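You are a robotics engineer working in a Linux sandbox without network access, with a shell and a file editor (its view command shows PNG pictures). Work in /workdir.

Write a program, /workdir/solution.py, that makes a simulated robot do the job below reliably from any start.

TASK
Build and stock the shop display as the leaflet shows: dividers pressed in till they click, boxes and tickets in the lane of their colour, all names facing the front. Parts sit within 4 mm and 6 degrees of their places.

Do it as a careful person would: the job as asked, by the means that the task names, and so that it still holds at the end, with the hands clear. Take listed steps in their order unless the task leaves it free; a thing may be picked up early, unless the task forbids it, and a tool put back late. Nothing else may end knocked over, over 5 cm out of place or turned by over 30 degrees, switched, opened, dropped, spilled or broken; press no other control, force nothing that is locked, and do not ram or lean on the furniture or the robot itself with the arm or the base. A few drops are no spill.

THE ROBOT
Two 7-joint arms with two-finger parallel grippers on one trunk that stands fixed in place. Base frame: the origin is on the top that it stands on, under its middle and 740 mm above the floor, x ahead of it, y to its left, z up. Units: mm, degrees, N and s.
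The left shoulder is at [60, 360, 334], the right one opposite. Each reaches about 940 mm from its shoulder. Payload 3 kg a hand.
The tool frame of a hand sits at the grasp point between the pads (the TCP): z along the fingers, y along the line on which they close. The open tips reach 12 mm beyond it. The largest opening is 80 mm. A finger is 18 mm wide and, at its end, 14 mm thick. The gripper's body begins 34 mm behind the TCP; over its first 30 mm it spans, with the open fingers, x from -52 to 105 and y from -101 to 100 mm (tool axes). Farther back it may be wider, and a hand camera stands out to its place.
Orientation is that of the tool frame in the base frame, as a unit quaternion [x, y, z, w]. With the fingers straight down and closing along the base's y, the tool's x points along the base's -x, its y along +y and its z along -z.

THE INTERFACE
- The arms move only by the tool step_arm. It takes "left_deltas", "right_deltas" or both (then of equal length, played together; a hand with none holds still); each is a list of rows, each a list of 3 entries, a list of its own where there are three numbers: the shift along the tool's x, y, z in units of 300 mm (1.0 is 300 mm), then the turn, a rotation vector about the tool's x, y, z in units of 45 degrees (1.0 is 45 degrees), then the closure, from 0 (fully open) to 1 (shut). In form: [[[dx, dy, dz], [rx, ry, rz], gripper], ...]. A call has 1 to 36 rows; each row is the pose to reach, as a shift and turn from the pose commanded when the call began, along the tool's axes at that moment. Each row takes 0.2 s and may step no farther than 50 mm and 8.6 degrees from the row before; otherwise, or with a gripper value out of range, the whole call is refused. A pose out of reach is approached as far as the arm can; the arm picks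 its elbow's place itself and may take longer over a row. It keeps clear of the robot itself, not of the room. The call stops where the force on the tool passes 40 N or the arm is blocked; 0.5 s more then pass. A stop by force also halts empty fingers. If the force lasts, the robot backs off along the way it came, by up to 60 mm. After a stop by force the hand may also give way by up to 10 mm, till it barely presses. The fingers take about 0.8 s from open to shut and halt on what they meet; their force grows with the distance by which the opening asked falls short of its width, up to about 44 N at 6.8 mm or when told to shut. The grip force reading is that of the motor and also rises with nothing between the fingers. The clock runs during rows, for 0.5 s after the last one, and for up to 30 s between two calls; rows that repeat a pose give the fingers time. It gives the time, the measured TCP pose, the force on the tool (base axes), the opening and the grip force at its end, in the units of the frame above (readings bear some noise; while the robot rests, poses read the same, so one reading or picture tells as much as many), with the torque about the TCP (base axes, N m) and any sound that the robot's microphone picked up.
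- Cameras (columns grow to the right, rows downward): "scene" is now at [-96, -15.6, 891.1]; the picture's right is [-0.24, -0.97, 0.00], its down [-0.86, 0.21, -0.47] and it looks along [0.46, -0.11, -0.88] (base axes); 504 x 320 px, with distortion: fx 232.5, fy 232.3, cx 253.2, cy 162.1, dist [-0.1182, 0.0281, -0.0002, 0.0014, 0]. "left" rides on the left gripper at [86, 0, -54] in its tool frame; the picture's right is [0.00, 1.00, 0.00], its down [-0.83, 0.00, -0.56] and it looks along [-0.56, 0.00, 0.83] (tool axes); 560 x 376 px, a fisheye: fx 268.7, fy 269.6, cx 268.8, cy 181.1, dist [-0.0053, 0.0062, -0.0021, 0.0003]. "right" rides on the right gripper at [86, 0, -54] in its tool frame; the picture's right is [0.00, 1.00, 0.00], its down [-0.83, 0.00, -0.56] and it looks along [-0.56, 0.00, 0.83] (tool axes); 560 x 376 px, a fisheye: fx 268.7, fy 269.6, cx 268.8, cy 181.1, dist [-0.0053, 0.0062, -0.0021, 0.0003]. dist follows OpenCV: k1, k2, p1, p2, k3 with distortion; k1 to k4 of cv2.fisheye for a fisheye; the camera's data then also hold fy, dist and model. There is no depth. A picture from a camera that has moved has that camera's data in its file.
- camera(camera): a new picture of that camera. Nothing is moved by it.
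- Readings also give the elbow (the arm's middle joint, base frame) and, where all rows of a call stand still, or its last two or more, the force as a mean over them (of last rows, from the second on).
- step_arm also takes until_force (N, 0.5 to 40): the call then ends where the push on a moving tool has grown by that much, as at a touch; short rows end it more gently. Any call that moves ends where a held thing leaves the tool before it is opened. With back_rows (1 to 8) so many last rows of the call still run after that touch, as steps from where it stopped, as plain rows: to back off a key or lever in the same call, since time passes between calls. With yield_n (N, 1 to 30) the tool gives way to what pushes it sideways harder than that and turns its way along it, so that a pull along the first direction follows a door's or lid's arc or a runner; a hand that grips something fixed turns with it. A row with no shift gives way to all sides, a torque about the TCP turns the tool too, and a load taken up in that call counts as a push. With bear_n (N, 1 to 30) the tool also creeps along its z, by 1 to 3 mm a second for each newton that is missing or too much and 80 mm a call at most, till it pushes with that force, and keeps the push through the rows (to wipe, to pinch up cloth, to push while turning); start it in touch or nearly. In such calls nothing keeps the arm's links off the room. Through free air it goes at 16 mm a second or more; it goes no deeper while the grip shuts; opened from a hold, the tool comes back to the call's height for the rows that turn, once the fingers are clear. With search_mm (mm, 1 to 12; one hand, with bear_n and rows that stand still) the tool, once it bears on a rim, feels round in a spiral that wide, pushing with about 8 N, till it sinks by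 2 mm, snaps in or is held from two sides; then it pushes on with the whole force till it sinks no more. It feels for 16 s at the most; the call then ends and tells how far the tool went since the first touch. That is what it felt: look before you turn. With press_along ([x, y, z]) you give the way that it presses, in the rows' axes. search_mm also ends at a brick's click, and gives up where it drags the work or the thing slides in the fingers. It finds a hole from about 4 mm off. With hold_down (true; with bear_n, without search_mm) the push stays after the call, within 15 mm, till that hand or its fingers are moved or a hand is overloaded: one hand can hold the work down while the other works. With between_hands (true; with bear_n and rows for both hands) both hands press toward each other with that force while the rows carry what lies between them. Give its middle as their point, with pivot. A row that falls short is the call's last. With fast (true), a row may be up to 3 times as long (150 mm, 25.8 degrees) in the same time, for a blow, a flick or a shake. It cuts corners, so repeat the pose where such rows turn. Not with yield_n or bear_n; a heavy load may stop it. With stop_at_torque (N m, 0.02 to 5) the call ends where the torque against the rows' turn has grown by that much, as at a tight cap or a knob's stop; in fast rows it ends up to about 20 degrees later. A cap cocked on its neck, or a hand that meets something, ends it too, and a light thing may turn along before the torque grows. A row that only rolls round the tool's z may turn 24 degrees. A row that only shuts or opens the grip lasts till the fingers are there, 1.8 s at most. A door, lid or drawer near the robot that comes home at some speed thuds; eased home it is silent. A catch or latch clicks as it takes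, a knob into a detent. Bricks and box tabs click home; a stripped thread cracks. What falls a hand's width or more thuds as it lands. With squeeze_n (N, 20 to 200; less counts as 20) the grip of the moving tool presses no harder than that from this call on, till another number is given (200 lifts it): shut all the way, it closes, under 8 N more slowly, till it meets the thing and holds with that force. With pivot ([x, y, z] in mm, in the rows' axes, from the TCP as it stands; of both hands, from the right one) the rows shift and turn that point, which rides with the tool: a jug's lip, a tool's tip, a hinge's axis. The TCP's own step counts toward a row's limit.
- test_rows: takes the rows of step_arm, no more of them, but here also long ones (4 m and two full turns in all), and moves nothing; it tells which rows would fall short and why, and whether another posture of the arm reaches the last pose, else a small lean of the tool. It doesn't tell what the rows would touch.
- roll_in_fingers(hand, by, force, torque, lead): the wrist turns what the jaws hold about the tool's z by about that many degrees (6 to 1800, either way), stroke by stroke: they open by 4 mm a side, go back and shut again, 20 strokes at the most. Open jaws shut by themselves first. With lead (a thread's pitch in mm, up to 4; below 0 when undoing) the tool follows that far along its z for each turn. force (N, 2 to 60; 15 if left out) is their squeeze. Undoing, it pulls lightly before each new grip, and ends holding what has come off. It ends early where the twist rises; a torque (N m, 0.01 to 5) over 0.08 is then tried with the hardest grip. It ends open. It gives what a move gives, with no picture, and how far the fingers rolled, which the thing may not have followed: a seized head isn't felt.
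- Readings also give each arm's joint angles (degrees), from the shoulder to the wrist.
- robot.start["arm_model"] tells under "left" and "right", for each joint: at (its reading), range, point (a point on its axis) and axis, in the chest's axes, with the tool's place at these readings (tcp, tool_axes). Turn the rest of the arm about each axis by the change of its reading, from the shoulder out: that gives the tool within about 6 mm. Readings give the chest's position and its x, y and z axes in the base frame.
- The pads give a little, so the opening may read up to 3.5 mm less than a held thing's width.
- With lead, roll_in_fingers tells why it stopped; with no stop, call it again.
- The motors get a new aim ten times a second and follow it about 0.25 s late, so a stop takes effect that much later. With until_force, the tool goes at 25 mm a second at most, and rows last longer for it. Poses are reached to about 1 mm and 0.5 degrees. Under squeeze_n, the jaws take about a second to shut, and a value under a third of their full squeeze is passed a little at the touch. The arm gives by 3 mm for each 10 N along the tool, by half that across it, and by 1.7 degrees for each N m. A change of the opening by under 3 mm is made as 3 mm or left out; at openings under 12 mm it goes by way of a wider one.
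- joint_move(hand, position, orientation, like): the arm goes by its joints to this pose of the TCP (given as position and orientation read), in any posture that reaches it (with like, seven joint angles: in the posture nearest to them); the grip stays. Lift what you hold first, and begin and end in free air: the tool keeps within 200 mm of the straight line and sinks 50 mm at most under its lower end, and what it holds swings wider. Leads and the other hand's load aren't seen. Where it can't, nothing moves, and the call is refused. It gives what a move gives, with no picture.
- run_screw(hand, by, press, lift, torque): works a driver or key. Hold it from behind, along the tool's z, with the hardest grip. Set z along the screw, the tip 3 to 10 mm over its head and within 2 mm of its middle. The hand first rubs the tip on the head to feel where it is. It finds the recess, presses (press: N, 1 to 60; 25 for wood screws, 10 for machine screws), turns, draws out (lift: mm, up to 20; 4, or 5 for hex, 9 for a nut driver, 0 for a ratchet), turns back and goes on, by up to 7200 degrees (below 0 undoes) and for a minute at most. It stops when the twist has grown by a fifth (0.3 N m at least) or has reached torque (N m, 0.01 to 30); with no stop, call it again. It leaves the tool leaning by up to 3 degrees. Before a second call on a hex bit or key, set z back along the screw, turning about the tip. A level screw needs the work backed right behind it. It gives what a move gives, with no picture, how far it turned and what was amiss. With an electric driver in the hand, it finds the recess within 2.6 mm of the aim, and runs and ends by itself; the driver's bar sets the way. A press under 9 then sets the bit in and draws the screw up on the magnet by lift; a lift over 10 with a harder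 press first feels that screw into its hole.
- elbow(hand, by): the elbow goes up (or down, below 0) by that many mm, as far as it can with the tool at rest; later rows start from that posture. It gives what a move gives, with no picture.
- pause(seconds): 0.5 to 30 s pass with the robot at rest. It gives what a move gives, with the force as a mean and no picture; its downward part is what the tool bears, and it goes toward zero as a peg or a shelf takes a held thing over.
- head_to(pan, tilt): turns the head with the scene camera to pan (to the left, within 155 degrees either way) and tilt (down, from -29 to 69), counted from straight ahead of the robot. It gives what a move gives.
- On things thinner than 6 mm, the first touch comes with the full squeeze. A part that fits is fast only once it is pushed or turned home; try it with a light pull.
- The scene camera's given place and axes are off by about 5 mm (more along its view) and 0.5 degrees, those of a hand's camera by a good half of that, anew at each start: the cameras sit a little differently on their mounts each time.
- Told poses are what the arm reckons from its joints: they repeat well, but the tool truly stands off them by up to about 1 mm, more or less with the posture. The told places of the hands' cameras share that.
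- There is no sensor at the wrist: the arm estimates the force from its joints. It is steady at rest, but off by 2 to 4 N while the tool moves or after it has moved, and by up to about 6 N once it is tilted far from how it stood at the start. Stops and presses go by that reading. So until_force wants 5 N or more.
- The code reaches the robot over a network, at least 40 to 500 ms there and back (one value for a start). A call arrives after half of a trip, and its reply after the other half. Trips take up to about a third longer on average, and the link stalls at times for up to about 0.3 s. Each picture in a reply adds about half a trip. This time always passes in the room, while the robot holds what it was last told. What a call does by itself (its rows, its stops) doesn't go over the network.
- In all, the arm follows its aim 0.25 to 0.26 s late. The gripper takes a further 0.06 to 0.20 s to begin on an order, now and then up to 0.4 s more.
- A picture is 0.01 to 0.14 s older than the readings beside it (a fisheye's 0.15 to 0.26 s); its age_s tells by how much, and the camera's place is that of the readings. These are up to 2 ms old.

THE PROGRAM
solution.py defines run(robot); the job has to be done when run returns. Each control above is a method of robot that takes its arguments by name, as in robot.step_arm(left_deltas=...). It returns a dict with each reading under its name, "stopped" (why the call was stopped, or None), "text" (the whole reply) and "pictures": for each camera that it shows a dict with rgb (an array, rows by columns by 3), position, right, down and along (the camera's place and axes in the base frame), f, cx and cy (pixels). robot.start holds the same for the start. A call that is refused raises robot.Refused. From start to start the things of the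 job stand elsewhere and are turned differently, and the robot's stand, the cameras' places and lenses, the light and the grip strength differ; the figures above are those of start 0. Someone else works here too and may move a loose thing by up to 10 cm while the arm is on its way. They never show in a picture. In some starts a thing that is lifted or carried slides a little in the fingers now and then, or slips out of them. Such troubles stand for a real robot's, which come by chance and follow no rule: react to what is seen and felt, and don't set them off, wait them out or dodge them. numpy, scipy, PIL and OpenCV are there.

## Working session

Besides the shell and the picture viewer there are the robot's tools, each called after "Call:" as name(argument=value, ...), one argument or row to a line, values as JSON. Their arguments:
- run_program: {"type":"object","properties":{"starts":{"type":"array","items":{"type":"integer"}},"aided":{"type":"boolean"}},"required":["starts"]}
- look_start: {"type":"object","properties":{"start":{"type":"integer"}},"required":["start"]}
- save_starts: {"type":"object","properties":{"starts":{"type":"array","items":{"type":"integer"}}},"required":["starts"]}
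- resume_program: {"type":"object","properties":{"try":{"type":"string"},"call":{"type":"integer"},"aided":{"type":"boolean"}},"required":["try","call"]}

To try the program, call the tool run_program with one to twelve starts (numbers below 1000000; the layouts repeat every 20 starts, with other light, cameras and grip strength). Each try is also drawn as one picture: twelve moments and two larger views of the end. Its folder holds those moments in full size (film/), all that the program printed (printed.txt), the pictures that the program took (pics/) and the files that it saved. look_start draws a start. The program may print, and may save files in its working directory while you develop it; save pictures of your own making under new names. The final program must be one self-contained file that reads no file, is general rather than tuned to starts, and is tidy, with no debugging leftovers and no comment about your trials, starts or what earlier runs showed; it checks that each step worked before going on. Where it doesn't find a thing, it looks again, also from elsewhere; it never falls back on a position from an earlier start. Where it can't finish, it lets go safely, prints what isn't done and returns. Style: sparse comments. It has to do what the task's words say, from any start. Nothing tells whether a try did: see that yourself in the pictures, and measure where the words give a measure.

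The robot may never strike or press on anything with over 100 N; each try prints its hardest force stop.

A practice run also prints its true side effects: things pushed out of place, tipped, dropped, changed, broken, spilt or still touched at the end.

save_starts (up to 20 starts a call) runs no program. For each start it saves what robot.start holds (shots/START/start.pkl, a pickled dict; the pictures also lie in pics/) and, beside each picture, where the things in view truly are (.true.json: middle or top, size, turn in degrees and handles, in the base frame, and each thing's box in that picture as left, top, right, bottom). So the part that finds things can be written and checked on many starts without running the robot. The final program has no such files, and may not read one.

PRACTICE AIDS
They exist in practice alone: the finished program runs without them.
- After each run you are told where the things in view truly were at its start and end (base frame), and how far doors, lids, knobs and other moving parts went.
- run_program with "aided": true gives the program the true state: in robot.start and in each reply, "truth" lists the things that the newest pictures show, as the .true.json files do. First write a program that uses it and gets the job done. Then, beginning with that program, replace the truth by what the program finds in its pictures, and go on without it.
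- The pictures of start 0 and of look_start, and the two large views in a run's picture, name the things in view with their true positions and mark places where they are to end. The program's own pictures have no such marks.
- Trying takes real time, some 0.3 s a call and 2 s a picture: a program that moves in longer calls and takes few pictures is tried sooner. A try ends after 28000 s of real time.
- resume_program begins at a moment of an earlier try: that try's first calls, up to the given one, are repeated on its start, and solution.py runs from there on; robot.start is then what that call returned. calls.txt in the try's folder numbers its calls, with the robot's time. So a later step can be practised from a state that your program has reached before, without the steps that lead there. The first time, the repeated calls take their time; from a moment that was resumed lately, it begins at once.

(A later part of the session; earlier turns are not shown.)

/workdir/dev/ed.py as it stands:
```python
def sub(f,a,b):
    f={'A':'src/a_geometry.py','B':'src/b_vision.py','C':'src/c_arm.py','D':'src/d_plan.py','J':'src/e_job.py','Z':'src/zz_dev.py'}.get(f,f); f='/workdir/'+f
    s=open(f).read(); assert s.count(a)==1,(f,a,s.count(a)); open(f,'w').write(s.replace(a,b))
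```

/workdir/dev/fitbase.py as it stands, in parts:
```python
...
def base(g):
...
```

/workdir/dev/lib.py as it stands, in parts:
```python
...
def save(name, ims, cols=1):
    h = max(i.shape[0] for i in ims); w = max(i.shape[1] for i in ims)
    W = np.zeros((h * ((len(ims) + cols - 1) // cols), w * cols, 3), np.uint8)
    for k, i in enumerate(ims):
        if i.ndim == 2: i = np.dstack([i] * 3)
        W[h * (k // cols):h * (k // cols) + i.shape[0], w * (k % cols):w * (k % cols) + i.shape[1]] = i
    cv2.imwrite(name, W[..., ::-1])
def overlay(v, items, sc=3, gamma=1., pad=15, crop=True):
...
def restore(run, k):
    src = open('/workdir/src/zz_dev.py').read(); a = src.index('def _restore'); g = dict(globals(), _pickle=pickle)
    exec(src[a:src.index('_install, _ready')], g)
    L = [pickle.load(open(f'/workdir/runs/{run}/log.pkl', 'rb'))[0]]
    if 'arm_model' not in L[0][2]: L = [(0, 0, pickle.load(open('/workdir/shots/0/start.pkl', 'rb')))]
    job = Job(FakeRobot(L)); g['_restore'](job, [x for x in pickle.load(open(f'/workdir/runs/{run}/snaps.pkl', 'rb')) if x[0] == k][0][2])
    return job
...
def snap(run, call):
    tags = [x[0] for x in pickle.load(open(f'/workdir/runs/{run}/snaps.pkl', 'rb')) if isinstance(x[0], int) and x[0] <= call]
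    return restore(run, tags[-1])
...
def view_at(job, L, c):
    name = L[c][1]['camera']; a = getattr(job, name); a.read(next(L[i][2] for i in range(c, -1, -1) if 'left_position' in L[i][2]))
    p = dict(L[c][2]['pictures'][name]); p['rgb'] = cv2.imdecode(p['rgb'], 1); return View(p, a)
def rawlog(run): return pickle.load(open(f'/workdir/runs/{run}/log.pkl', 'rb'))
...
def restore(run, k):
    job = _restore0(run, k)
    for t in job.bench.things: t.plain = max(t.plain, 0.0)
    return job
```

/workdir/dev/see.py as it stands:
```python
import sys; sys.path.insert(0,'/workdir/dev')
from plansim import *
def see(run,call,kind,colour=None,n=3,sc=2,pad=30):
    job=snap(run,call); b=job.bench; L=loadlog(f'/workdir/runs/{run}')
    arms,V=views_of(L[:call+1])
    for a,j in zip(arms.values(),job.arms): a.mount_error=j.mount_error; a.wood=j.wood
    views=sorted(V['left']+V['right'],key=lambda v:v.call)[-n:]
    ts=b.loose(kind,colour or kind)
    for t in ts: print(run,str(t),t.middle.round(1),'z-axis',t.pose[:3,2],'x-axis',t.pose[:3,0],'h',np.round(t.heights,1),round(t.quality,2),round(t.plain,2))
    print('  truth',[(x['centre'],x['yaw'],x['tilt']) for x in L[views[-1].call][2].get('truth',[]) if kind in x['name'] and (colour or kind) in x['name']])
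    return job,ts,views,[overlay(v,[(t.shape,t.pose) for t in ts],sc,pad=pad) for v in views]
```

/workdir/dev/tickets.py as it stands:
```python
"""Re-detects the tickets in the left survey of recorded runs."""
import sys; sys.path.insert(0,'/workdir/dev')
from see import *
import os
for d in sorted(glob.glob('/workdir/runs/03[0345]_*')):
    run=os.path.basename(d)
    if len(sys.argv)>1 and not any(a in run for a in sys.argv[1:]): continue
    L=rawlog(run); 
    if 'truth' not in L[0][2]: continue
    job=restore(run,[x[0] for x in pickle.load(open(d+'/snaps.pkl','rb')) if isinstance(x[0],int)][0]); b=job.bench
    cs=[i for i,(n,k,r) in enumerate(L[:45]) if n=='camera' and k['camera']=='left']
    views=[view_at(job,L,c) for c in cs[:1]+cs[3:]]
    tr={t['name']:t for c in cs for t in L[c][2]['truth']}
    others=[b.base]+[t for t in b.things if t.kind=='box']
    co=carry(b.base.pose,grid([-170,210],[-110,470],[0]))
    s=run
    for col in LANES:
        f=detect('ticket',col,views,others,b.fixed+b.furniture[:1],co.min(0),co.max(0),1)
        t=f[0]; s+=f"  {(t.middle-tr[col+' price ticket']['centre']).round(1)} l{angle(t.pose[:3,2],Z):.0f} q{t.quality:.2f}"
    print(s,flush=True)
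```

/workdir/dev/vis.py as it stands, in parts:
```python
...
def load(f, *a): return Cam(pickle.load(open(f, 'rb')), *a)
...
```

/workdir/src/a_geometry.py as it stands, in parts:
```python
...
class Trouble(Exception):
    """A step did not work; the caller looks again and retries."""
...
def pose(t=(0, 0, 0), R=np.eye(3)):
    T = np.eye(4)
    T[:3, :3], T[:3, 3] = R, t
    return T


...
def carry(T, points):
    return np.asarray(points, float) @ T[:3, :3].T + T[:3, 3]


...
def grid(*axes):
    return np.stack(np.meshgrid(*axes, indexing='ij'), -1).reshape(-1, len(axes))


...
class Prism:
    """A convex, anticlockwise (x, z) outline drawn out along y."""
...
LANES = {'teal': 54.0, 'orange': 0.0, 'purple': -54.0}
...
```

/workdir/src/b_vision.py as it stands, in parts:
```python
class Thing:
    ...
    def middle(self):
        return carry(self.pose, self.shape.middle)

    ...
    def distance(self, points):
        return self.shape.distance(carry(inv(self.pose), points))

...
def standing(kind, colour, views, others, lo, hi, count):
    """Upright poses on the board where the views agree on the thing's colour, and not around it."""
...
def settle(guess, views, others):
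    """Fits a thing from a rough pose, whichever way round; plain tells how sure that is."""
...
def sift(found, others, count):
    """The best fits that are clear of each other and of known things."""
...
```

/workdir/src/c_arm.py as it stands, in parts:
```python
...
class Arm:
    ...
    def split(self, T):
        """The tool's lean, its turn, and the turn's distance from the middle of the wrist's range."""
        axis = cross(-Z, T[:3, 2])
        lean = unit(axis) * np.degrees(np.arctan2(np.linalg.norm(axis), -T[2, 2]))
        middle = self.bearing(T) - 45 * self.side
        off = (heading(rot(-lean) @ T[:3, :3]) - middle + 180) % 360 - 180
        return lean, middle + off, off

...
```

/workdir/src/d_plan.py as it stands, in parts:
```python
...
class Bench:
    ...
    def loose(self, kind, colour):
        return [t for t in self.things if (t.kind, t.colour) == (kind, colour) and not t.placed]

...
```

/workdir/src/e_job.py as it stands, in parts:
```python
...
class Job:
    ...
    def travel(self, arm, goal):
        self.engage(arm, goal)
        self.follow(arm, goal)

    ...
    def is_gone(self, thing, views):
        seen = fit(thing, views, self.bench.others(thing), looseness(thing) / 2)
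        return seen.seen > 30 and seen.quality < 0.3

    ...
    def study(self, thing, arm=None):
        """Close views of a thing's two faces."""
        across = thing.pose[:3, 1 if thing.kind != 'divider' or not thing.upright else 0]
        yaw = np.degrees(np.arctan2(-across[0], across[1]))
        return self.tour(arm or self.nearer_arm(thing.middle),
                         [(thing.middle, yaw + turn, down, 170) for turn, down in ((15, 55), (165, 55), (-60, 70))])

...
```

```bash
cd /workdir; awk '/DROPPED/{f=1} f' runs/035_start124/notes.txt | cut -c1-260 | head -50; cat dev/calls.py dev/moved.py | head -40
```

```text
[108] DROPPED divider [ 324.3 -220.   149.4]
[108] TROUBLE the held thing left the tool
[119] stock [('panel', array([ 460., -261.,   85.]), 0, 0.86, 0.48), ('divider', array([ 283., -344.,   42.]), 0, 0.83, 0.81), ('rail', array([ 434., -262.,   25.]), -6, 0.78, 0.85), ('divider', array([ 301., -189.,   23.]), 1, 0.89, 0.53)]
[119] STEP ('divider', 'divider', (0, -81.0, 9)) 1
[124] plan [('divider', 'right', [24.0, 0.0, 53.0], 4, [353.0, -72.0, 17.0])] 10
[127] pick divider right [24.  0. 53.] [-1. 20. -0.] moved [-0.8   0.29 -0.01] [-0.22 -0.01 -0.38] 0.88 98 <err [-0.9 -0.9  0.1] yaw -1 tilt 0>
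[130] grasp divider right 4 4.0 [-0.5  2.6  0.3] <err [-0.9 -0.9  0.1] yaw -1 tilt 0>
[134] held divider <err [-0.7 -0.9  0.3] yaw -0 tilt 0>
[134] hold divider ([-0.2, 0.0, -0.3], [-0.0, -0.0, -0.0], 0.84, 34) ([-0.2, 0.0, -0.3], [-0.0, -0.0, -0.0], 0.84, 34)
[134] base [-0.24  0.26  0.2 ] [-0.06  0.03 -0.04] 0.85 322
[136] lower divider True 0.6 [ 0.1  0.  -1.7] heard: snap
[139] confirm divider [-0.51 -0.07  0.08] [-0.05 -0.   -0.17] 0.9 96 <err [-0.5 -1.1 -0.8] yaw -0 tilt 0> <err [ 0.  -1.  -0.9] yaw -0 tilt 0>
[139] STEP ('divider', 'divider', (0, -27.0, 9)) 2
[145] plan [('divider', 'left', [-0.0, -24.0, 44.0], 0, [236.0, -219.0, 10.0])] 15
[148] pick divider left [ -0.09 -24.48  43.55] [ 0. -0.  0.] moved [-0.47  0.37  0.31] [ 0.38 -1.15 -0.15] 0.81 171 <err [ 0.1  0.3 -0.3] yaw -2 tilt 67>
[151] STOP stopped in row 2 (left hand): the force on the tool passed its limit at 40 N (the readings are from after the stop); the commanded pose is now the measured one
[151] drag divider [-65.   0.   0.] [ 300.1 -188.4   40.1] [ 1.  -0.6 -0.6] <err [ 0.1  1.3 -2.3] yaw 48 tilt 89>
[153] dragged [ 235.7 -189.1   86.7] <err [-28.9   1.3 -13. ] yaw -93 tilt 89>
[171] gone divider
[171] stock [('divider', array([ 264., -191.,   24.]), -88, 0.9, 0.54)]
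[171] STEP ('divider', 'divider', (0, -27.0, 9)) 3
[171] TROUBLE no hand can get at it
[173] WIDE [54.2, -454.0, 647.0] [62.5, -28.5, -27.4, 168.9, -12.4, 48.0, -150.8]
[185] gone rail
[185] stock [('divider', array([ 264., -191.,   24.]), -88, 0.9, 0.54), ('rail', array([ 401., -268.,   19.]), -10, 0.68, 0.38)]
[185] STEP ('divider', 'divider', (0, -27.0, 9)) 4
[185] TROUBLE no hand can get at it
[187] WIDE [21.9, -483.7, 634.1] [57.2, -35.8, -25.1, 167.4, -19.2, 48.2, -144.8]
[199] stock [('divider', array([ 264., -191.,   24.]), -88, 0.9, 0.54), ('rail', array([ 401., -268.,   19.]), -10, 0.68, 0.38)]
[199] STEP ('divider', 'divider', (0, -27.0, 9)) 5
[199] TROUBLE no hand can get at it
[201] WIDE [24.1, -484.0, 633.9] [57.7, -35.8, -25.5, 167.3, -19.6, 48.2, -144.5]
[213] stock [('divider', array([ 264., -191.,   24.]), -88, 0.9, 0.54), ('rail', array([ 401., -268.,   19.]), -10, 0.68, 0.38)]
[213] GAVE UP 0 too many attempts with the divider failed
import pickle,sys
L=pickle.load(open(f'/workdir/runs/{sys.argv[1]}/log.pkl','rb')); s=sys.argv[4] if len(sys.argv)>4 else 'right'
for i in range(int(sys.argv[2]),min(len(L),int(sys.argv[3])+1)):
    n,k,r=L[i]
    if n=='step_arm': print(i,r['time'],r[s+'_position'],r[s+'_orientation'],'F',r[s+'_contact_force'],'M',r[s+'_moment'],r[s+'_grip_width'],r[s+'_grasp_force'],(r['stopped'] or '')[:60],[l for l in r['text'].split('\n') if l.startswith('heard')])
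    else: print(i,n)
import pickle,sys,numpy as np
L=pickle.load(open(f'/workdir/runs/{sys.argv[1]}/log.pkl','rb')); a,b=int(sys.argv[2]),int(sys.argv[3])
prev=None
for i,(n,k,r) in enumerate(L):
    if 'truth' not in r or not a<=i<=b: continue
    cur=[(t['name'],np.array(t['centre']),t['yaw'],t.get('tilt')) for t in r['truth']]
    if prev is None: prev=[]
    for nm,c,y,t in cur:
        same=[p for p in prev if p[0]==nm]
        p=min(same,key=lambda p:np.linalg.norm(p[1]-c)) if same else None
        if p is None or np.linalg.norm(p[1]-c)>2.5:
            if p is not None and (len(sys.argv)<5 or sys.argv[4] in nm): print(i,n,nm,p[1],'->',c,y,t)
            prev.append((nm,c))
```

View /workdir/runs/035_start124/film.png

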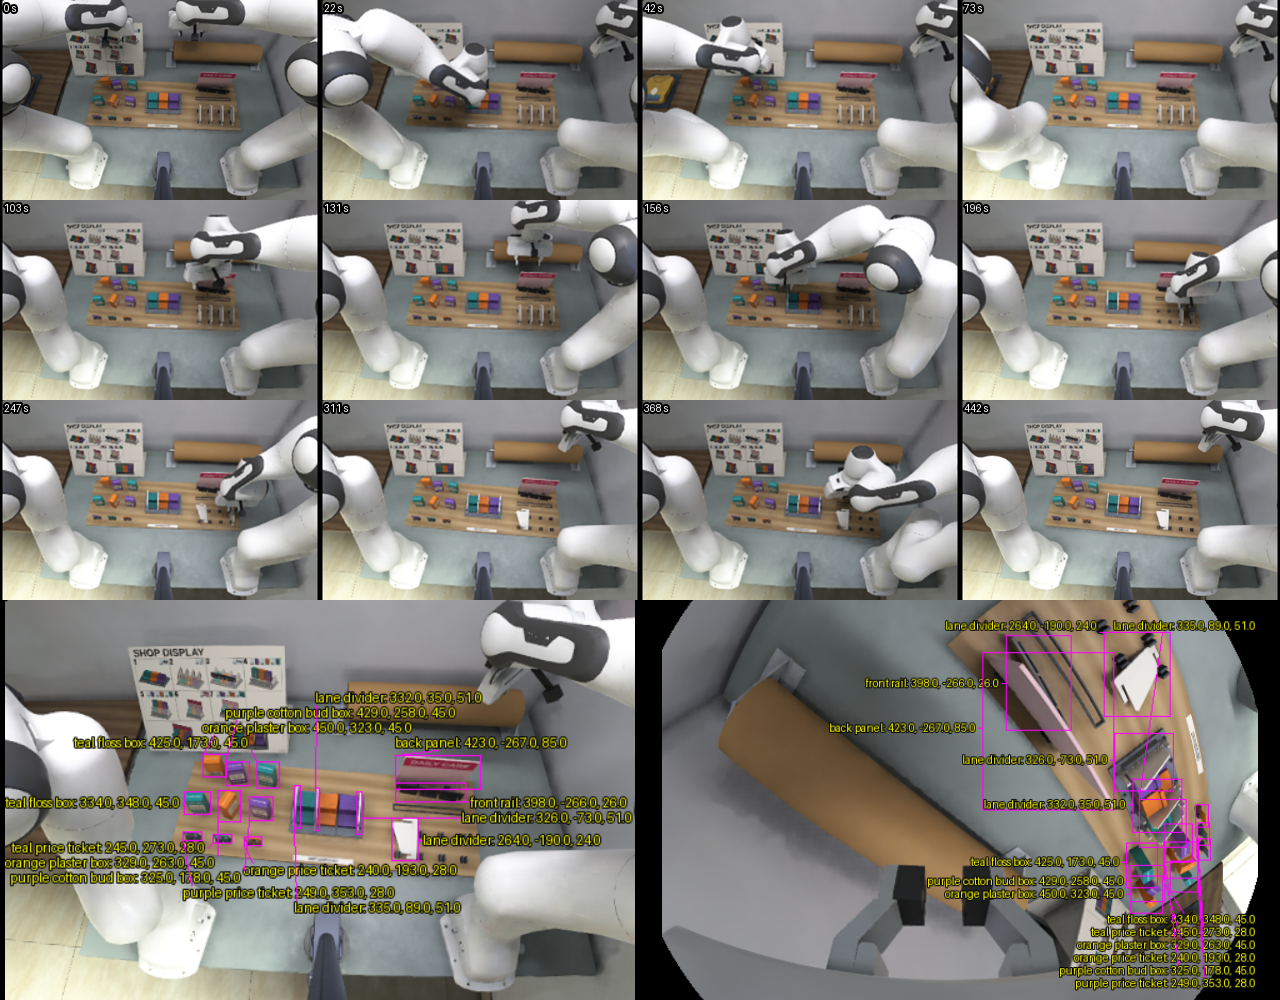

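```bash
cd /workdir && python - <<'EOF'
import pickle,numpy as np
L=pickle.load(open('runs/035_start135/log.pkl','rb'))
seen=set()
for n,k,r in L:
    for t in r.get('truth',[]):
        if t['name'] not in seen and t['name'].split()[-1] not in('box','ticket'): seen.add(t['name']); print({a:b for a,b in t.items() if a!='box'})
L=pickle.load(open('runs/033_start80/log.pkl','rb'))
last={}
for i,(n,k,r) in enumerate(L):
    for t in r.get('truth',[]):
        if t['name'] in('orange price ticket','display base','purple price ticket') :
            c=np.array(t['centre'])
            if t['name'] not in last or np.linalg.norm(c-last[t['name']])>2.5: print(i,t['name'],c,t['yaw']); last[t['name']]=c
EOF
python dev/calls.py 035_start124 149 153 left | cut -c1-220
```

```text
{'name': 'front rail', 'centre': [390.0, -410.0, 26.0], 'size': [182.0, 11.0, 34.0], 'yaw': -90.0, 'tilt': 0, 'foot_top_z': [9.0, 43.0]}
{'name': 'back panel', 'centre': [460.0, -410.0, 85.0], 'size': [182.0, 4.0, 152.0], 'yaw': -90.0, 'tilt': 4, 'foot_top_z': [9.0, 161.0]}
{'name': 'lane divider', 'centre': [283.0, -325.0, 42.0], 'size': [4.0, 104.0, 66.0], 'yaw': -90.0, 'tilt': 0, 'foot_top_z': [9.0, 75.0]}
{'name': 'display leaflet', 'centre': [623.0, 190.0, 133.0], 'size': [420.0, 193.0, 265.0], 'yaw': -90.0, 'tilt': 0, 'foot_top_z': [0.0, 265.0]}
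{'name': 'folded yellow t-shirt', 'centre': [409.0, 727.0, 38.0], 'size': [180.0, 199.0, 20.0], 'yaw': -89.0, 'tilt': 0, 'foot_top_z': [26.0, 51.0]}
{'name': 'display base', 'centre': [353.0, -140.0, 34.0], 'size': [192.0, 124.0, 50.0], 'yaw': -90.0, 'tilt': 0, 'foot_top_z': [9.0, 59.0]}
{'name': 'shop display kit board', 'centre': [353.0, -140.0, 12.0], 'size': [800.0, 280.0, 24.0], 'yaw': -90.0, 'tilt': 0, 'foot_top_z': [0.0, 24.0]}
0 orange price ticket [203. 140.  28.] -90.0
0 purple price ticket [203. 300.  28.] -90.0
6 display base [303. -40.  34.] -90.0
99 display base [316. -32.  67.] -82.0
101 display base [315. -29.  82.] -81.0
102 display base [313. -37.  49.] -88.0
104 display base [317. -28.  79.] -79.0
107 display base [316. -40.  51.] -87.0
109 display base [318. -28.  77.] -77.0
111 display base [318. -22.  78.] -77.0
112 display base [314. -35.  49.] -85.0
113 display base [312. -35.  47.] -85.0
114 display base [312. -33.  34.] -83.0
3204 display base [309. -34.  34.] -82.0
3702 orange price ticket [201. 140.  49.] -91.0
3704 orange price ticket [258. -39.  87.] -90.0
3706 orange price ticket [254. -39.  85.] -90.0
3707 orange price ticket [253. -40.  55.] -90.0
3708 orange price ticket [258. -40.  57.] -90.0
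3709 orange price ticket [258. -40.  48.] -90.0
3710 orange price ticket [255. -43.  33.] -82.0
3775 purple price ticket [202. 300.  50.] -90.0
3777 purple price ticket [340. 226.  66.] 68.0
3778 purple price ticket [201. 139.  64.] 90.0
3781 purple price ticket [200. 139.  40.] 90.0
3782 purple price ticket [202. 139.  28.] 89.0
3922 purple price ticket [201. 140.  51.] 90.0
3924 purple price ticket [252. -70. 144.] -71.0
3925 purple price ticket [257. -93.  84.] -90.0
3927 purple price ticket [253. -93.  85.] -90.0
3928 purple price ticket [253. -93.  58.] -90.0
3929 purple price ticket [257. -93.  58.] -90.0
3930 purple price ticket [258. -94.  54.] -90.0
3931 orange price ticket [252. -44.  28.] -82.0
3931 purple price ticket [258. -92.  49.] -90.0
3932 purple price ticket [258. -92.  27.] -82.0
149 287.4 [299.9, -189.1, 68.0] [0.002, 1.0, 0.004, 0.012] F [-0.2, -3.0, 0.6] M [0.42, -0.13, 0.1] 19.5 0.1  []
150 288.8 [299.9, -189.1, 68.0] [0.003, 1.0, 0.004, 0.012] F [-0.1, -3.0, 0.7] M [0.42, -0.13, 0.08] 0.0 21.1  []
151 291.1 [300.1, -188.4, 40.1] [0.002, 1.0, 0.004, 0.012] F [1.0, -0.6, -0.6] M [0.09, -0.03, -0.08] 0.0 0.1 stopped in row 2 (left hand): the force on the tool passed i []
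152 294.7 [244.4, -189.1, 33.5] [0.004, 1.0, 0.002, 0.017] F [23.0, 0.8, 14.1] M [0.15, 0.12, -0.15] 0.1 0.4  []
153 296.4 [235.7, -189.1, 86.7] [0.003, 1.0, 0.003, 0.011] F [0.9, -0.1, -1.5] M [0.09, -0.12, -0.1] 0.0 0.0  []
```

```bash
cd /workdir && awk '/DROPPED/{f=1} f' runs/035_start128/notes.txt | grep -v "WIDE\|held \|hold " | cut -c1-240 | head -42
```

```text
[71] DROPPED divider [333.3 -75.  150.8]
[82] stock [('divider', array([ 286., -232.,   43.]), 0, 0.7, 1.06)]
[82] STEP ('divider', 'divider', (0, 27.0, 9)) 1
[84] plan [('divider', 'right', [24.0, 0.0, 53.0], 4, [354.0, 37.0, 18.0])] 4
[88] pick divider right [24.  0. 53.] [-0. 20.  0.] moved [-2.04  0.79  0.09] [0.78 0.   0.38] 0.89 133 <err [ 0.6 -0.1  0.7] yaw 1 tilt 0>
[91] grasp divider right 4 4.2 [-0.5 -0.6  0.6] <err [ 0.6 -0.1  0.7] yaw 1 tilt 1>
[95] base [ 0.11 -0.34 -0.06] [-0.04  0.03  0.47] 0.75 322
[97] lower divider True 0.9 [ 2.9 -1.5 -1.6] heard: snap
[100] confirm divider [-0.29 -0.03  0.02] [-0.27 -0.01  0.2 ] 0.72 96 <err [ 0.2 -0.2 -0.3] yaw 1 tilt 0> <err [ 0.5 -0.1 -0.3] yaw 0 tilt 0>
[100] STEP ('divider', 'divider', (0, -27.0, 9)) 1
[105] plan [('divider', 'right', [24.0, 0.0, 53.0], 4, [354.0, -17.0, 18.0])] 8
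[108] pick divider right [24.  0. 53.] [-0. 20.  0.] moved [-0.54  0.31  0.05] [0.01 0.   0.14] 0.89 98 <err [ 1.  -0.7  0.3] yaw 0 tilt 0>
[111] grasp divider right 4 4.2 [-0.8 -1.  -0.2] <err [ 1.  -0.7  0.3] yaw 0 tilt 0>
[115] base [-0.27 -0.12  0.44] [-0.04  0.03  0.47] 0.74 317
[117] lower divider True -0.0 [-1.2 -2.2  2. ] heard: snap
[120] confirm divider [-0.68 -0.39  0.08] [0.8  0.01 0.54] 0.94 130 <err [ 0.3 -0.5 -0.2] yaw 1 tilt 0> <err [ 0.9 -0.1 -0.2] yaw 0 tilt 0>
[120] STEP ('divider', 'divider', (0, -81.0, 9)) 1
[125] plan [('divider', 'right', [24.0, 0.0, 53.0], 4, [354.0, -71.0, 18.0])] 5
[128] pick divider right [24.  0. 53.] [-1. 20.  0.] moved [-1.66  0.69  0.03] [-0.17 -0.    0.02] 0.78 98 <err [ 0.4 -0.7 -0.3] yaw 0 tilt 0>
[131] grasp divider right 4 4.2 [-0.6  1.   0.4] <err [ 0.4 -0.7 -0.3] yaw 0 tilt 0>
[135] base [-0.37 -0.3   0.22] [-0.04  0.02  0.4 ] 0.76 329
[137] lower divider True 15.5 [-0.3 -2.   0.2] 
[138] lower divider True 14.6 [-0.4 -1.6  0.3] 
[139] press 85.0 [-0.4 -2.5  5.3] 
[140] press 84.9 [ 0.9 -1.6  7.2] 
[141] press 83.7 [ 2.1 -2.3 10.3] 
[142] press 82.5 [ 4.  -2.2 11.8] 
[143] press 80.4 [ 2.1 -2.2  8.5] 
[144] press 78.0 [ 4.6 -3.5 10.5] 
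[145] press 76.6 [ 4.2 -3.5 10.6] 
[146] press 73.7 [ 3.3 -3.2 10.2] 
[147] press 73.6 [ 2.2 -3.9 14.9] 
[148] press 73.6 [-0.1 -4.7 20.5] 
[149] press 73.6 [-2.3 -6.3 26.9] 
[151] base [-0.84 -0.42  0.4 ] [-0.04  0.02  0.44] 0.8 298
[153] lower divider True 2.8 [ 0.2 -1.8  1.2] 
[154] press 73.6 [-1.9 -2.9  7. ] 
[155] press 73.6 [-3.9 -4.1 12.9] 
[156] press 73.6 [-6.  -5.6 19.4] 
[157] press 73.6 [-7.7 -6.7 25.3] 
[164] press 96.1 [-0.8 -2.1  3.1] 
[165] press 95.6 [-2.1 -2.3  7.6] 
```

```bash
cd /workdir && awk '/DROPPED teal box/{f=1} f' runs/035_start135/notes.txt | grep -v "WIDE\|held \|hold " | cut -c1-300 | head -16; echo; awk '/STEP \(.ticket/{f=1} f' runs/035_start126/notes.txt | grep -v "WIDE\|hold " | cut -c1-250 | head -64
```

```text
[315] DROPPED teal box [337.8 198.9 189.8]
[326] stock [('teal ticket', array([253., 120.,  28.]), 0, 0.69, 0.79), ('orange ticket', array([253.,  40.,  28.]), 0, 0.73, 0.87), ('purple ticket', array([253., 200.,  28.]), 0, 0.71, 0.87), ('teal box', array([294., 195.,  27.]), 2, 0.65, 0.98)]
[326] STEP ('box', 'teal', (20.3, 54.0, 44.5)) 2
[335] plan [('teal box', 'right', [5.0, 0.0, 20.0], 46, [407.0, -169.0, 255.0]), ('teal box', 'left', [0.0, 0.0, 63.0], 26, [374.0, -86.0, 53.0])] 23
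[338] pick teal box right [ 4.64  0.   20.13] [ -31.   -0. -176.] moved [ 0.39  0.42 -1.45] [-1.53  1.73  1.44] 0.68 130 <err [ 0.2 -0.2 -2.8] yaw 2 tilt 80>
[338] TROUBLE the purple ticket is not where it was
[357] stock [('teal ticket', array([253., 120.,  28.]), 0, 0.69, 0.79), ('orange ticket', array([253.,  40.,  28.]), 0, 0.73, 0.87), ('teal box', array([294., 196.,  25.]), 3, 0.65, 0.98), ('purple ticket', array([254., 200.,  28.]), -180, 0.68, 0.76)]
[357] STEP ('box', 'teal', (20.3, 54.0, 44.5)) 3
[367] plan [('teal box', 'right', [5.0, 0.0, 10.0], 46, [413.0, -160.0, 259.0]), ('teal box', 'left', [0.0, 0.0, 63.0], 26, [374.0, -86.0, 53.0])] 33
[370] pick teal box right [ 4.64  0.   10.13] [ -33.   -3. -174.] moved [ 1.03 -0.7  -0.37] [-0.    0.16 -0.25] 0.63 124 <err [ 1.3 -0.9 -3.2] yaw 2 tilt 80>
[370] TROUBLE the purple ticket is not where it was
[389] stock [('teal ticket', array([253., 120.,  28.]), 0, 0.69, 0.79), ('orange ticket', array([253.,  40.,  28.]), 0, 0.73, 0.87), ('teal box', array([295., 195.,  25.]), 3, 0.65, 0.98), ('purple ticket', array([254., 200.,  28.]), -180, 0.65, 0.79)]
[389] STEP ('box', 'teal', (20.3, 54.0, 44.5)) 4
[399] plan [('teal box', 'right', [5.0, 0.0, 32.0], 46, [409.0, -173.0, 251.0]), ('teal box', 'left', [0.0, 0.0, 63.0], 26, [374.0, -86.0, 53.0])] 33
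[402] pick teal box right [ 4.64  0.   32.13] [ -34.   -3. -174.] moved [-1.5   0.53 -0.  ] [-0.09  0.08  1.06] 0.63 132 <err [-0.2 -0.4 -3.2] yaw 3 tilt 80>
[402] TROUBLE the purple ticket is not where it was

[505] STEP ('ticket', 'orange', (-45.7, 0.0, 13)) 1
[511] plan [('orange ticket', 'left', [15.0, -0.0, 47.0], 0, [426.0, 136.0, 29.0])] 14
[514] pick orange ticket left [14.57 -0.14 47.12] [-39.   0. 176.] moved [-1.    2.81 -0.3 ] [ 1.07 -0.15 -0.72] 0.28 70 <err [282.7 -31.7  16.6] yaw 179 tilt 0>
[526] TROUBLE the teal ticket is not where it was
[537] stock [('orange ticket', array([537., 138.,  46.]), 180, 0.76, 0.35), ('purple ticket', array([536.,  95.,  45.]), -95, 0.84, 0.35)]
[537] STEP ('ticket', 'teal', (-45.7, 54.0, 13)) 1
[547] stock [('teal ticket', array([254., 171.,  27.]), 0, 0.95, 0.85)]
[554] plan [('teal ticket', 'right', [-5.0, 0.0, 44.0], 40, [307.0, -35.0, 28.0])] 10
[557] pick teal ticket right [-5.17  0.   43.88] [ 0. -8.  0.] moved [-0.16  0.15 -0.1 ] [-0.    0.01  0.11] 0.93 62 <err [ 0.4  0.7 -1.4] yaw 0 tilt 0>
[560] grasp teal ticket right 40 39.4 [ 0.4 -0.5  0.2] <err [ 0.4  0.7 -1.4] yaw 0 tilt 0>
[564] held teal ticket <err [ 0.9  0.4 -1.8] yaw 0 tilt 0>
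[564] base [-0.29 -0.24 -0.06] [-0.15  0.03  0.16] 0.46 100
[568] lower ticket False 0.2 [0.8 0.1 0.6] 
[575] confirm teal ticket [ 0.83 -0.24  0.12] [ 0.01  0.03 -1.98] 0.64 69 <err [ 0.5  0.3 -1.1] yaw -2 tilt 0> <err [-0.3  0.6 -1.2] yaw 0 tilt 0>
[575] STEP ('ticket', 'purple', (-45.7, -54.0, 13)) 1
[581] plan [('purple ticket', 'left', [-16.0, 30.0, 16.0], 0, [441.0, 149.0, 47.0])] 19
[584] pick purple ticket left [-16.25  29.78  15.65] [-39.   0. 176.] moved [ 1.96  2.19 -0.43] [-1.39  0.12 -2.11] 0.07 78 <err [230.9 133.7   3.8] yaw -95 tilt 0>
[594] TROUBLE the purple ticket is not where it was
[605] stock [('orange ticket', array([537., 138.,  46.]), 180, 0.76, 0.35)]
[605] STEP ('ticket', 'orange', (-45.7, 0.0, 13)) 2
[616] plan [('orange ticket', 'right', [12.0, 0.0, 19.0], 40, [397.0, -101.0, 202.0]), ('orange ticket', 'left', [-7.0, 0.0, 42.0], 40, [253.0, 171.0, 9.0])] 13
[619] pick orange ticket right [12.5  0.  19. ] [-85.  -1. 158.] moved [-0.76  0.53 -0.6 ] [-1.06 -2.76  0.59] 0.72 103 <err [282.8  49.   17.6] yaw -180 tilt 0>
[621] STOP stopped in row 1 (right hand): the arm was blocked (forearm on something outside); the commanded pose is now the measured one
[621] TROUBLE stopped in row 1 (right hand): the arm was blocked (forearm on something outside)
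[637] stock [('orange ticket', array([536., 139.,  46.]), -180, 0.76, 0.35), ('purple ticket', array([537., 107.,  45.]), 180, 0.84, 0.13)]
[637] STEP ('ticket', 'purple', (-45.7, -54.0, 13)) 2
[648] front purple ticket 0.13129291416629935 0.34434592447694373 0.6832218876089314 [ -59.34 -125.82 -112.1 ] <err [229.7 145.8   6.8] yaw 90 tilt 0>
[649] plan [('purple ticket', 'left', [-15.0, -27.0, 19.0], 0, [443.0, 125.0, 48.0])] 7
[653] pick purple ticket left [-14.64 -26.51  19.09] [ 0. -0. -0.] moved [-3.25 -1.44  1.78] [ 0.06  2.78 -0.6 ] 0.72 105 <err [226.5 144.4   8.6] yaw 89 tilt 0>
[653] TROUBLE the orange ticket is not where it was
[665] stock [('purple ticket', array([533., 108.,  50.]), 89, 0.84, 0.34), ('orange ticket', array([538., 125.,  46.]), 178, 0.77, 0.32)]
[665] STEP ('ticket', 'orange', (-45.7, 0.0, 13)) 3
[665] TROUBLE no hand can get at it
[677] stock [('purple ticket', array([533., 108.,  50.]), 89, 0.84, 0.34), ('orange ticket', array([538., 125.,  46.]), 178, 0.77, 0.32)]
[677] STEP ('ticket', 'purple', (-45.7, -54.0, 13)) 3
[693] plan [('purple ticket', 'left', [-12.0, 0.0, 19.0], 38, [394.0, 108.0, 204.0]), ('purple ticket', 'right', [0.0, 0.0, 34.0], 40, [253.0, 171.0, 9.0])] 23
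[696] pick purple ticket left [-12.5   0.   19. ] [-87.   0. 157.] moved [ 3.4  -0.61 -0.02] [ 0.41 -1.49  0.79] 0.71 104 <err [229.9 143.8   8.6] yaw 89 tilt 0>
[699] grasp purple ticket left 38 0.0 [-1.6  0.2 -1.4] <err [229.9 143.8   8.6] yaw 89 tilt 0>
[700] TROUBLE the fingers missed the purple ticket
[714] stock [('purple ticket', array([537., 108.,  50.]), 89, 0.84, 0.34), ('orange ticket', array([538., 125.,  46.]), 178, 0.77, 0.32)]
[714] STEP ('ticket', 'purple', (-45.7, -54.0, 13)) 4
[730] plan [('purple ticket', 'left', [-12.0, 0.0, 19.0], 38, [394.0, 108.0, 204.0]), ('purple ticket', 'right', [0.0, 0.0, 34.0], 40, [253.0, 171.0, 9.0])] 23
[733] pick purple ticket left [-12.5   0.   19. ] [-90.  -1. 156.] moved [ 0.57 -0.06 -0.08] [ 0.01 -0.26  0.06] 0.73 104 <err [230.4 143.7   8.5] yaw 89 tilt 0>
[736] grasp purple ticket left 38 0.0 [ 0.   1.3 -2.1] <err [230.4 143.7   8.5] yaw 89 tilt 0>
[737] TROUBLE the fingers missed the purple ticket
[751] stock [('purple ticket', array([537., 108.,  50.]), 89, 0.84, 0.34), ('orange ticket', array([538., 125.,  46.]), 178, 0.77, 0.32)]
[751] STEP ('ticket', 'orange', (-45.7, 0.0, 13)) 4
[751] TROUBLE no hand can get at it
[763] stock [('purple ticket', array([537., 108.,  50.]), 89, 0.84, 0.34), ('orange ticket', array([538., 125.,  46.]), 178, 0.77, 0.32)]
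[763] STEP ('ticket', 'purple', (-45.7, -54.0, 13)) 5
[780] plan [('purple ticket', 'left', [-12.0, 0.0, 19.0], 38, [394.0, 108.0, 204.0]), ('purple ticket', 'right', [0.0, 0.0, 34.0], 40, [253.0, 171.0, 9.0])] 26
[783] pick purple ticket left [-12.5   0.   19. ] [  90.    1. -156.] moved [-0.07  0.06 -0.04] [ 0.01  0.33 -0.1 ] 0.74 104 <err [230.4 143.8   8.5] yaw 89 tilt 0>
[786] grasp purple ticket left 38 0.0 [ 0.3  0.4 -1. ] <err [230.4 143.8   8.5] yaw 89 tilt 0>
[787] TROUBLE the fingers missed the purple ticket
[801] stock [('purple ticket', array([537., 108.,  49.]), 89, 0.84, 0.34), ('orange ticket', array([538., 125.,  46.]), 178, 0.77, 0.32)]
[801] STEP ('ticket', 'purple', (-45.7, -54.0, 13)) 6
[817] plan [('purple ticket', 'left', [-12.0, 0.0, 19.0], 38, [394.0, 108.0, 204.0]), ('purple ticket', 'right', [0.0, 0.0, 34.0], 40, [253.0, 171.0, 9.0])] 23
[820] pick purple ticket left [-12.5   0.   19. ] [-90.  -1. 156.] moved [ 0.01 -0.26 -0.04] [-0.15 -0.03  0.05] 0.73 104 <err [230.4 143.5   8.4] yaw 90 tilt 0>
[823] grasp purple ticket left 38 0.0 [ 0.5  1.5 -1.7] <err [230.4 143.5   8.4] yaw 90 tilt 0>
[824] TROUBLE the fingers missed the purple ticket
[838] stock [('purple ticket', array([537., 108.,  49.]), 90, 0.84, 0.34), ('orange ticket', array([538., 125.,  46.]), 178, 0.77, 0.32)]
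[838] STEP ('ticket', 'orange', (-45.7, 0.0, 13)) 5
[838] TROUBLE no hand can get at it
[850] stock [('purple ticket', array([537., 108.,  49.]), 90, 0.84, 0.34), ('orange ticket', array([538., 125.,  46.]), 178, 0.77, 0.32)]
```

```bash
cd /workdir && grep -n "gone\|stock\|DROPPED\|STOP" runs/035_start126/notes.txt | head -20 | cut -c1-420; grep -c gone runs/03[45]*/notes.txt
```

```text
2:[31] stock [('teal box', array([340., 251.,  44.]), 5, 0.85, 0.32), ('teal box', array([438.,  79.,  45.]), -10, 0.79, 0.29), ('orange box', array([458., 241.,  44.]), -5, 0.85, 0.67), ('orange box', array([349., 155.,  45.]), 24, 0.69, 0.89), ('purple box', array([439., 164.,  45.]), 13, 0.83, 0.55), ('purple box', array([339.,  80.,  45.]), -6, 0.69, 0.41), ('teal ticket', array([535., 163.,  46.]), -163, 0.63, 0
4:[63] stock [('panel', array([ 460., -359.,   85.]), 0, 0.85, 0.52), ('divider', array([ 283., -443.,   42.]), 0, 0.83, 1.13), ('divider', array([ 283., -331.,   42.]), 0, 0.8, 0.87), ('divider', array([ 283., -275.,   42.]), 0, 0.8, 1.09), ('divider', array([ 283., -387.,   42.]), 0, 0.79, 0.72), ('rail', array([ 389., -359.,   26.]), 0, 0.82, 0.45)]
18:[96] DROPPED divider [ 315.6 -296.4  150.1]
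20:[110] stock [('panel', array([ 460., -359.,   85.]), 0, 0.85, 0.52), ('divider', array([ 283., -443.,   42.]), 0, 0.83, 1.13), ('divider', array([ 283., -387.,   42.]), 0, 0.79, 0.72), ('rail', array([ 389., -359.,   26.]), 0, 0.82, 0.45), ('divider', array([ 291., -296.,   42.]), 0, 0.85, 0.65)]
82:[252] STOP stopped in row 12 (left hand): the held thing left the tool; the commanded pose is now the measured one
84:[268] stock [('teal box', array([438.,  79.,  45.]), -10, 0.79, 0.29), ('orange box', array([273., -39.,  42.]), 79, 0.53, 0.11)]
89:[286] DROPPED teal box [439.1  79.6 183.8]
91:[297] gone orange box
92:[297] stock [('orange box', array([458., 241.,  44.]), -5, 0.85, 0.67), ('purple box', array([439., 164.,  45.]), 13, 0.83, 0.55), ('teal ticket', array([535., 163.,  46.]), 86, 0.63, 0.1), ('orange ticket', array([537., 135.,  45.]), 180, 0.76, 0.35), ('purple ticket', array([536.,  95.,  45.]), -95, 0.84, 0.35), ('teal box', array([440.,  80.,  45.]), -11, 0.84, 0.26)]
130:[394] stock []
163:[537] stock [('orange ticket', array([537., 138.,  46.]), 180, 0.76, 0.35), ('purple ticket', array([536.,  95.,  45.]), -95, 0.84, 0.35)]
165:[547] stock [('teal ticket', array([254., 171.,  27.]), 0, 0.95, 0.85)]
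178:[605] stock [('orange ticket', array([537., 138.,  46.]), 180, 0.76, 0.35)]
182:[621] STOP stopped in row 1 (right hand): the arm was blocked (forearm on something outside); the commanded pose is now the measured one
184:[637] stock [('orange ticket', array([536., 139.,  46.]), -180, 0.76, 0.35), ('purple ticket', array([537., 107.,  45.]), 180, 0.84, 0.13)]
190:[665] stock [('purple ticket', array([533., 108.,  50.]), 89, 0.84, 0.34), ('orange ticket', array([538., 125.,  46.]), 178, 0.77, 0.32)]
193:[677] stock [('purple ticket', array([533., 108.,  50.]), 89, 0.84, 0.34), ('orange ticket', array([538., 125.,  46.]), 178, 0.77, 0.32)]
199:[714] stock [('purple ticket', array([537., 108.,  50.]), 89, 0.84, 0.34), ('orange ticket', array([538., 125.,  46.]), 178, 0.77, 0.32)]
205:[751] stock [('purple ticket', array([537., 108.,  50.]), 89, 0.84, 0.34), ('orange ticket', array([538., 125.,  46.]), 178, 0.77, 0.32)]
208:[763] stock [('purple ticket', array([537., 108.,  50.]), 89, 0.84, 0.34), ('orange ticket', array([538., 125.,  46.]), 178, 0.77, 0.32)]
runs/034_start100/notes.txt:0
runs/034_start101/notes.txt:2
runs/034_start102/notes.txt:0
runs/034_start103/notes.txt:0
runs/034_start107/notes.txt:0
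runs/034_start116/notes.txt:0
runs/035_start121/notes.txt:0
runs/035_start124/notes.txt:2
runs/035_start126/notes.txt:3
runs/035_start128/notes.txt:0
runs/035_start130/notes.txt:0
runs/035_start135/notes.txt:0
```

```bash
cd /workdir && cat > /tmp/e1.py <<'EOF'
import sys; sys.path.insert(0,'/workdir/dev')
from ed import sub
sub('A', "Prism([(155, -9), (400, -9), (400, 265), (355, 265)], 60, 600)", "Prism([(149, -9), (400, -9), (400, 265), (349, 265)], 60, 600)")
sub('B', '''def sift(found, others, count):
    """The best fits that are clear of each other and of known things."""''', '''def sift(found, others, furniture, count):
    """The best fits that are clear of each other and of known things, and no pictures on the leaflet."""''')
sub('B', """        if thing.quality > 0.5 and all((other.distance(core) < 0).mean() < 0.05 for other in others + kept):
""", """        if (thing.quality > 0.5 and all((other.distance(core) < 0).mean() < 0.05 for other in others + kept)
                and all(np.median(other.distance(core)) > 9 for other in furniture)):
""")
sub('B', "sift(found, others + furniture, count) if", "sift(found, others, furniture, count) if")
sub('B', "return sift(found, others + furniture, count)", "return sift(found, others, furniture, count)")
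sub('J', """            if not other.placed and other.distance(thing.middle) < 150 and self.is_gone(other, views):
                bench.things.remove(other)
                raise Trouble(f'the {other} is not where it was')
""", """            if not other.placed and other.distance(thing.middle) < 150 and self.is_gone(other, views):
                over = arm.aim
                if self.is_gone(other, self.study(other, arm)):
                    bench.things.remove(other)
                    raise Trouble(f'the {other} is not where it was')
                self.travel(arm, over)
""")
EOF
python /tmp/e1.py; python dev/tickets.py 035_start126 035_start135; cat > /tmp/a1.py <<'EOF'
import sys; sys.path.insert(0,'/workdir/dev')
from see import *
for run,c in (('035_start124',140),('035_start124',172),('035_start128',300)):
    job=snap(run,c); b=job.bench
    for t in b.loose('divider','divider'):
        print(run,c,t.middle.round(),t.pose[:3,:3].round(2).tolist())
        why(job,t)
EOF
python /tmp/a1.py
```

```text
035_start124 140 [ 301. -189.   23.] [[1.0, -0.0, -0.0], [0.0, 0.4, 0.92], [-0.0, -0.92, 0.4]]
36 [-27. -12.  24.] w 48 lean 23 l ['board:-4', 'divider holder:1']
37 [-27. -12.  24.] w 48 lean 23 l ['board:-4', 'divider holder:1']
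38 [-10. -12.  27.] w 54 lean 23 l ['board:-4', 'divider holder:2']
39 [-10. -12.  27.] w 54 lean 23 l ['board:-4', 'divider holder:2']
40 [-50. -12.  12.] w 25 lean 23 l ['board:-4', 'divider holder:3', 'divider holder:-5', 'divider holder:2']
41 [-50. -12.  12.] w 25 lean 23 l ['board:-4', 'divider holder:3', 'divider holder:-5', 'divider holder:2']
035_start124 172 [ 264. -191.   24.] [[0.97, 0.23, 0.06], [-0.07, 0.01, 1.0], [0.23, -0.97, 0.02]]
36 [-27. -12.  24.] w 48 lean 13 l ['divider holder:-1', 'divider holder:0']
37 [-27. -12.  24.] w 48 lean 13 l ['divider holder:-1', 'divider holder:0']
38 [-10. -12.  27.] w 54 lean 13 l ['divider holder:-4']
39 [-10. -12.  27.] w 54 lean 13 l ['divider holder:-4']
40 [-50. -12.  12.] w 25 lean 13 l ['column:3']
41 [-50. -12.  12.] w 25 lean 13 l ['column:3']
035_start128 300 [353. -72.  51.] [[1.0, -0.01, -0.02], [0.01, 1.0, 0.0], [0.02, -0.0, 1.0]]
0 [24.  0. 53.] w 4 lean 29 lr ['divider:-5']
1 [24.  0. 53.] w 4 lean 29 lr ['divider:-5']
2 [24.  0. 53.] w 4 lean 19 lr ['divider:-5']
3 [24.  0. 53.] w 4 lean 19 lr ['divider:-5']
4 [24.  0. 53.] w 4 lean 39 lr ['panel:-4', 'divider:-5']
5 [24.  0. 53.] w 4 lean 39 lr ['panel:-4', 'divider:-5']
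6 [24.  0. 53.] w 4 lean 9 lr ['divider:-5']
7 [24.  0. 53.] w 4 lean 9 lr ['divider:-5']
8 [24.  0. 53.] w 4 lean 49 lr ['panel:-6', 'divider:-5']
9 [24.  0. 53.] w 4 lean 49 lr ['panel:-6', 'divider:-5']
10 [24.  0. 53.] w 4 lean 1 lr ['divider:-5']
11 [24.  0. 53.] w 4 lean 1 lr ['divider:-5']
12 [24.  0. 53.] w 4 lean 16 l ['divider:-5']
13 [24.  0. 53.] w 4 lean 16 lr ['divider:-5']
14 [24.  0. 53.] w 4 lean 31  ['divider:-5']
15 [24.  0. 53.] w 4 lean 31 lr ['divider:-5']
18 [-27.   0.  30.] w 4 lean 69  ['board:-3', 'divider:-4', 'table:-37']
19 [-27.   0.  30.] w 4 lean 69 lr ['board:3', 'divider:-4']
20 [-27.   0.  30.] w 4 lean 46  ['board:-3', 'divider:-4', 'table:1']
21 [-27.   0.  30.] w 4 lean 46 lr ['divider:-4']
24 [-27.   0.  10.] w 4 lean 69  ['board:-4', 'divider holder:1', 'divider holder:-6', 'base:-6', 'divider:3', 'divider:-1', 'table:-57']
25 [-27.   0.  10.] w 4 lean 69 lr ['board:-3', 'divider holder:1', 'divider holder:-6', 'base:-6', 'divider:3', 'divider:-1', 'table:-9']
28 [-27.   0.  10.] w 4 lean 46  ['board:-15', 'divider holder:-7', 'base:-6', 'divider:3', 'divider:-1', 'table:-19']
29 [-27.   0.  10.] w 4 lean 46 lr ['divider holder:-7', 'base:-6', 'divider:3', 'divider:-1']
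035_start128 300 [358. -82.  42.] [[1.0, -0.04, 0.0], [0.04, 1.0, 0.01], [-0.0, -0.01, 1.0]]
0 [24.  0. 53.] w 4 lean 30 lr ['base:-5', 'panel:-3', 'divider:-2']
1 [24.  0. 53.] w 4 lean 30 lr ['base:-5', 'panel:-3', 'divider:-2']
2 [24.  0. 53.] w 4 lean 20 lr ['base:-5', 'divider:-2']
3 [24.  0. 53.] w 4 lean 20 lr ['base:-5', 'divider:-2']
4 [24.  0. 53.] w 4 lean 40 lr ['base:-5', 'panel:-11', 'divider:-2']
5 [24.  0. 53.] w 4 lean 40 lr ['base:-5', 'panel:-11', 'divider:-2']
6 [24.  0. 53.] w 4 lean 10 lr ['base:-5', 'divider:-2']
7 [24.  0. 53.] w 4 lean 10 lr ['base:-5', 'divider:-2']
8 [24.  0. 53.] w 4 lean 50 lr ['base:-5', 'panel:-13', 'divider:-2']
9 [24.  0. 53.] w 4 lean 50 lr ['board:-1', 'base:-5', 'panel:-13', 'divider:-2']
10 [24.  0. 53.] w 4 lean 1 lr ['base:-4', 'divider:-2']
11 [24.  0. 53.] w 4 lean 1 lr ['base:-4', 'divider:-2']
12 [24.  0. 53.] w 4 lean 15 l ['base:-5', 'divider:-2']
13 [24.  0. 53.] w 4 lean 15 lr ['base:-5', 'divider:-2']
14 [24.  0. 53.] w 4 lean 30  ['base:-5', 'divider:-2']
15 [24.  0. 53.] w 4 lean 30 lr ['base:-5', 'divider:-2']
18 [-27.   0.  30.] w 4 lean 68  ['board:-4', 'divider holder:3', 'base:-3', 'divider:-1', 'table:-45']
19 [-27.   0.  30.] w 4 lean 68 lr ['board:-4', 'divider holder:3', 'base:-3', 'divider:-1']
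20 [-27.   0.  30.] w 4 lean 45  ['board:-4', 'divider holder:1', 'base:-4', 'divider:-1', 'table:-6']
21 [-27.   0.  30.] w 4 lean 45 lr ['divider holder:1', 'base:-4', 'divider:-1']
24 [-27.   0.  10.] w 4 lean 68  ['board:-4', 'divider holder:-3', 'divider holder:-1', 'base:-6', 'divider:-7', 'divider:-3', 'table:-65']
25 [-27.   0.  10.] w 4 lean 68 lr ['board:-4', 'divider holder:-3', 'divider holder:-1', 'base:-6', 'divider:-7', 'divider:-3', 'table:-18']
28 [-27.   0.  10.] w 4 lean 45  ['board:-12', 'divider holder:-1', 'base:-5', 'divider:-7', 'divider:-5', 'table:-26']
29 [-27.   0.  10.] w 4 lean 45 lr ['board:-4', 'divider holder:-1', 'base:-5', 'divider:-7', 'divider:-5']Traceback (most recent call last):
  File "/workdir/dev/tickets.py", line 19, in <module>
    t=f[0]; s+=f"  {(t.middle-tr[col+' price ticket']['centre']).round(1)} l{angle(t.pose[:3,2],Z):.0f} q{t.quality:.2f}"
      ~^^^
IndexError: list index out of range
```

```bash
cd /workdir && cat > /tmp/a2.py <<'EOF'
import sys; sys.path.insert(0,'/workdir/dev')
from see import *
run='035_start126'; d='/workdir/runs/'+run
L=rawlog(run); job=restore(run,[x[0] for x in pickle.load(open(d+'/snaps.pkl','rb')) if isinstance(x[0],int)][0]); b=job.bench
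cs=[i for i,(n,k,r) in enumerate(L[:45]) if n=='camera' and k['camera']=='left']
views=[view_at(job,L,c) for c in cs[:1]+cs[3:]]
tr={t['name']:t for c in cs for t in L[c][2]['truth']}
others=[b.base]+[t for t in b.things if t.kind=='box']
co=carry(b.base.pose,grid([-170,210],[-110,470],[0]))
ims=[]
for col in LANES:
    print(col,tr[col+' price ticket']['centre'])
    for g in standing('ticket',col,views,others,co.min(0),co.max(0),4):
        t=settle(g,views,others); print('  ',g.middle.round(),t.middle.round(),round(t.quality,2),round(t.inside,2),round(t.seen))
    t=Thing('ticket',pose(np.array(tr[col+' price ticket']['centre'])-(0,0,19)),col)
    s=settle(t,views,others); print('  true',s.middle.round(),s.quality,s.inside)
    if col=='orange':
        for v in views: 
            ims.append(overlay(v,[(t.shape,t.pose)],4,pad=25))
save('/tmp/o.png',ims,5)
EOF
python /tmp/a2.py
```

```text
teal [253.0, 170.0, 28.0]
   [539. 160.  28.] [538. 159.  28.] 0.39 0.78 146
   [253. 172.  28.] [254. 172.  28.] 0.41 0.63 200
   [559. 158.  28.] [557. 156.  28.] 0.49 0.52 123
  true [254. 172.  28.] 0.41527759733395797 0.6268632114153377
orange [253.0, 90.0, 28.0]
   [539. 126.  28.] [538. 128.  28.] 0.42 0.83 133
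   [253.  92.  28.] [254.  91.  28.] 0.56 0.69 182
   [559. 124.  28.] [557. 121.  28.] 0.54 0.47 109
  true [254.  91.  28.] 0.548596799392885 0.6892758985305261
purple [253.0, 250.0, 28.0]
   [255. 250.  28.] [254. 251.  27.] 0.57 0.89 161
   [537.  96.  28.] [542.  96.  28.] 0.56 0.69 116
   [557.  94.  28.] [549.  89.  28.] 0.5 0.44 108
   [253. 270.  28.] [255. 267.  28.] 0.26 0.52 159
  true [255. 251.  28.] 0.4122802304301557 0.8854503952386704
```

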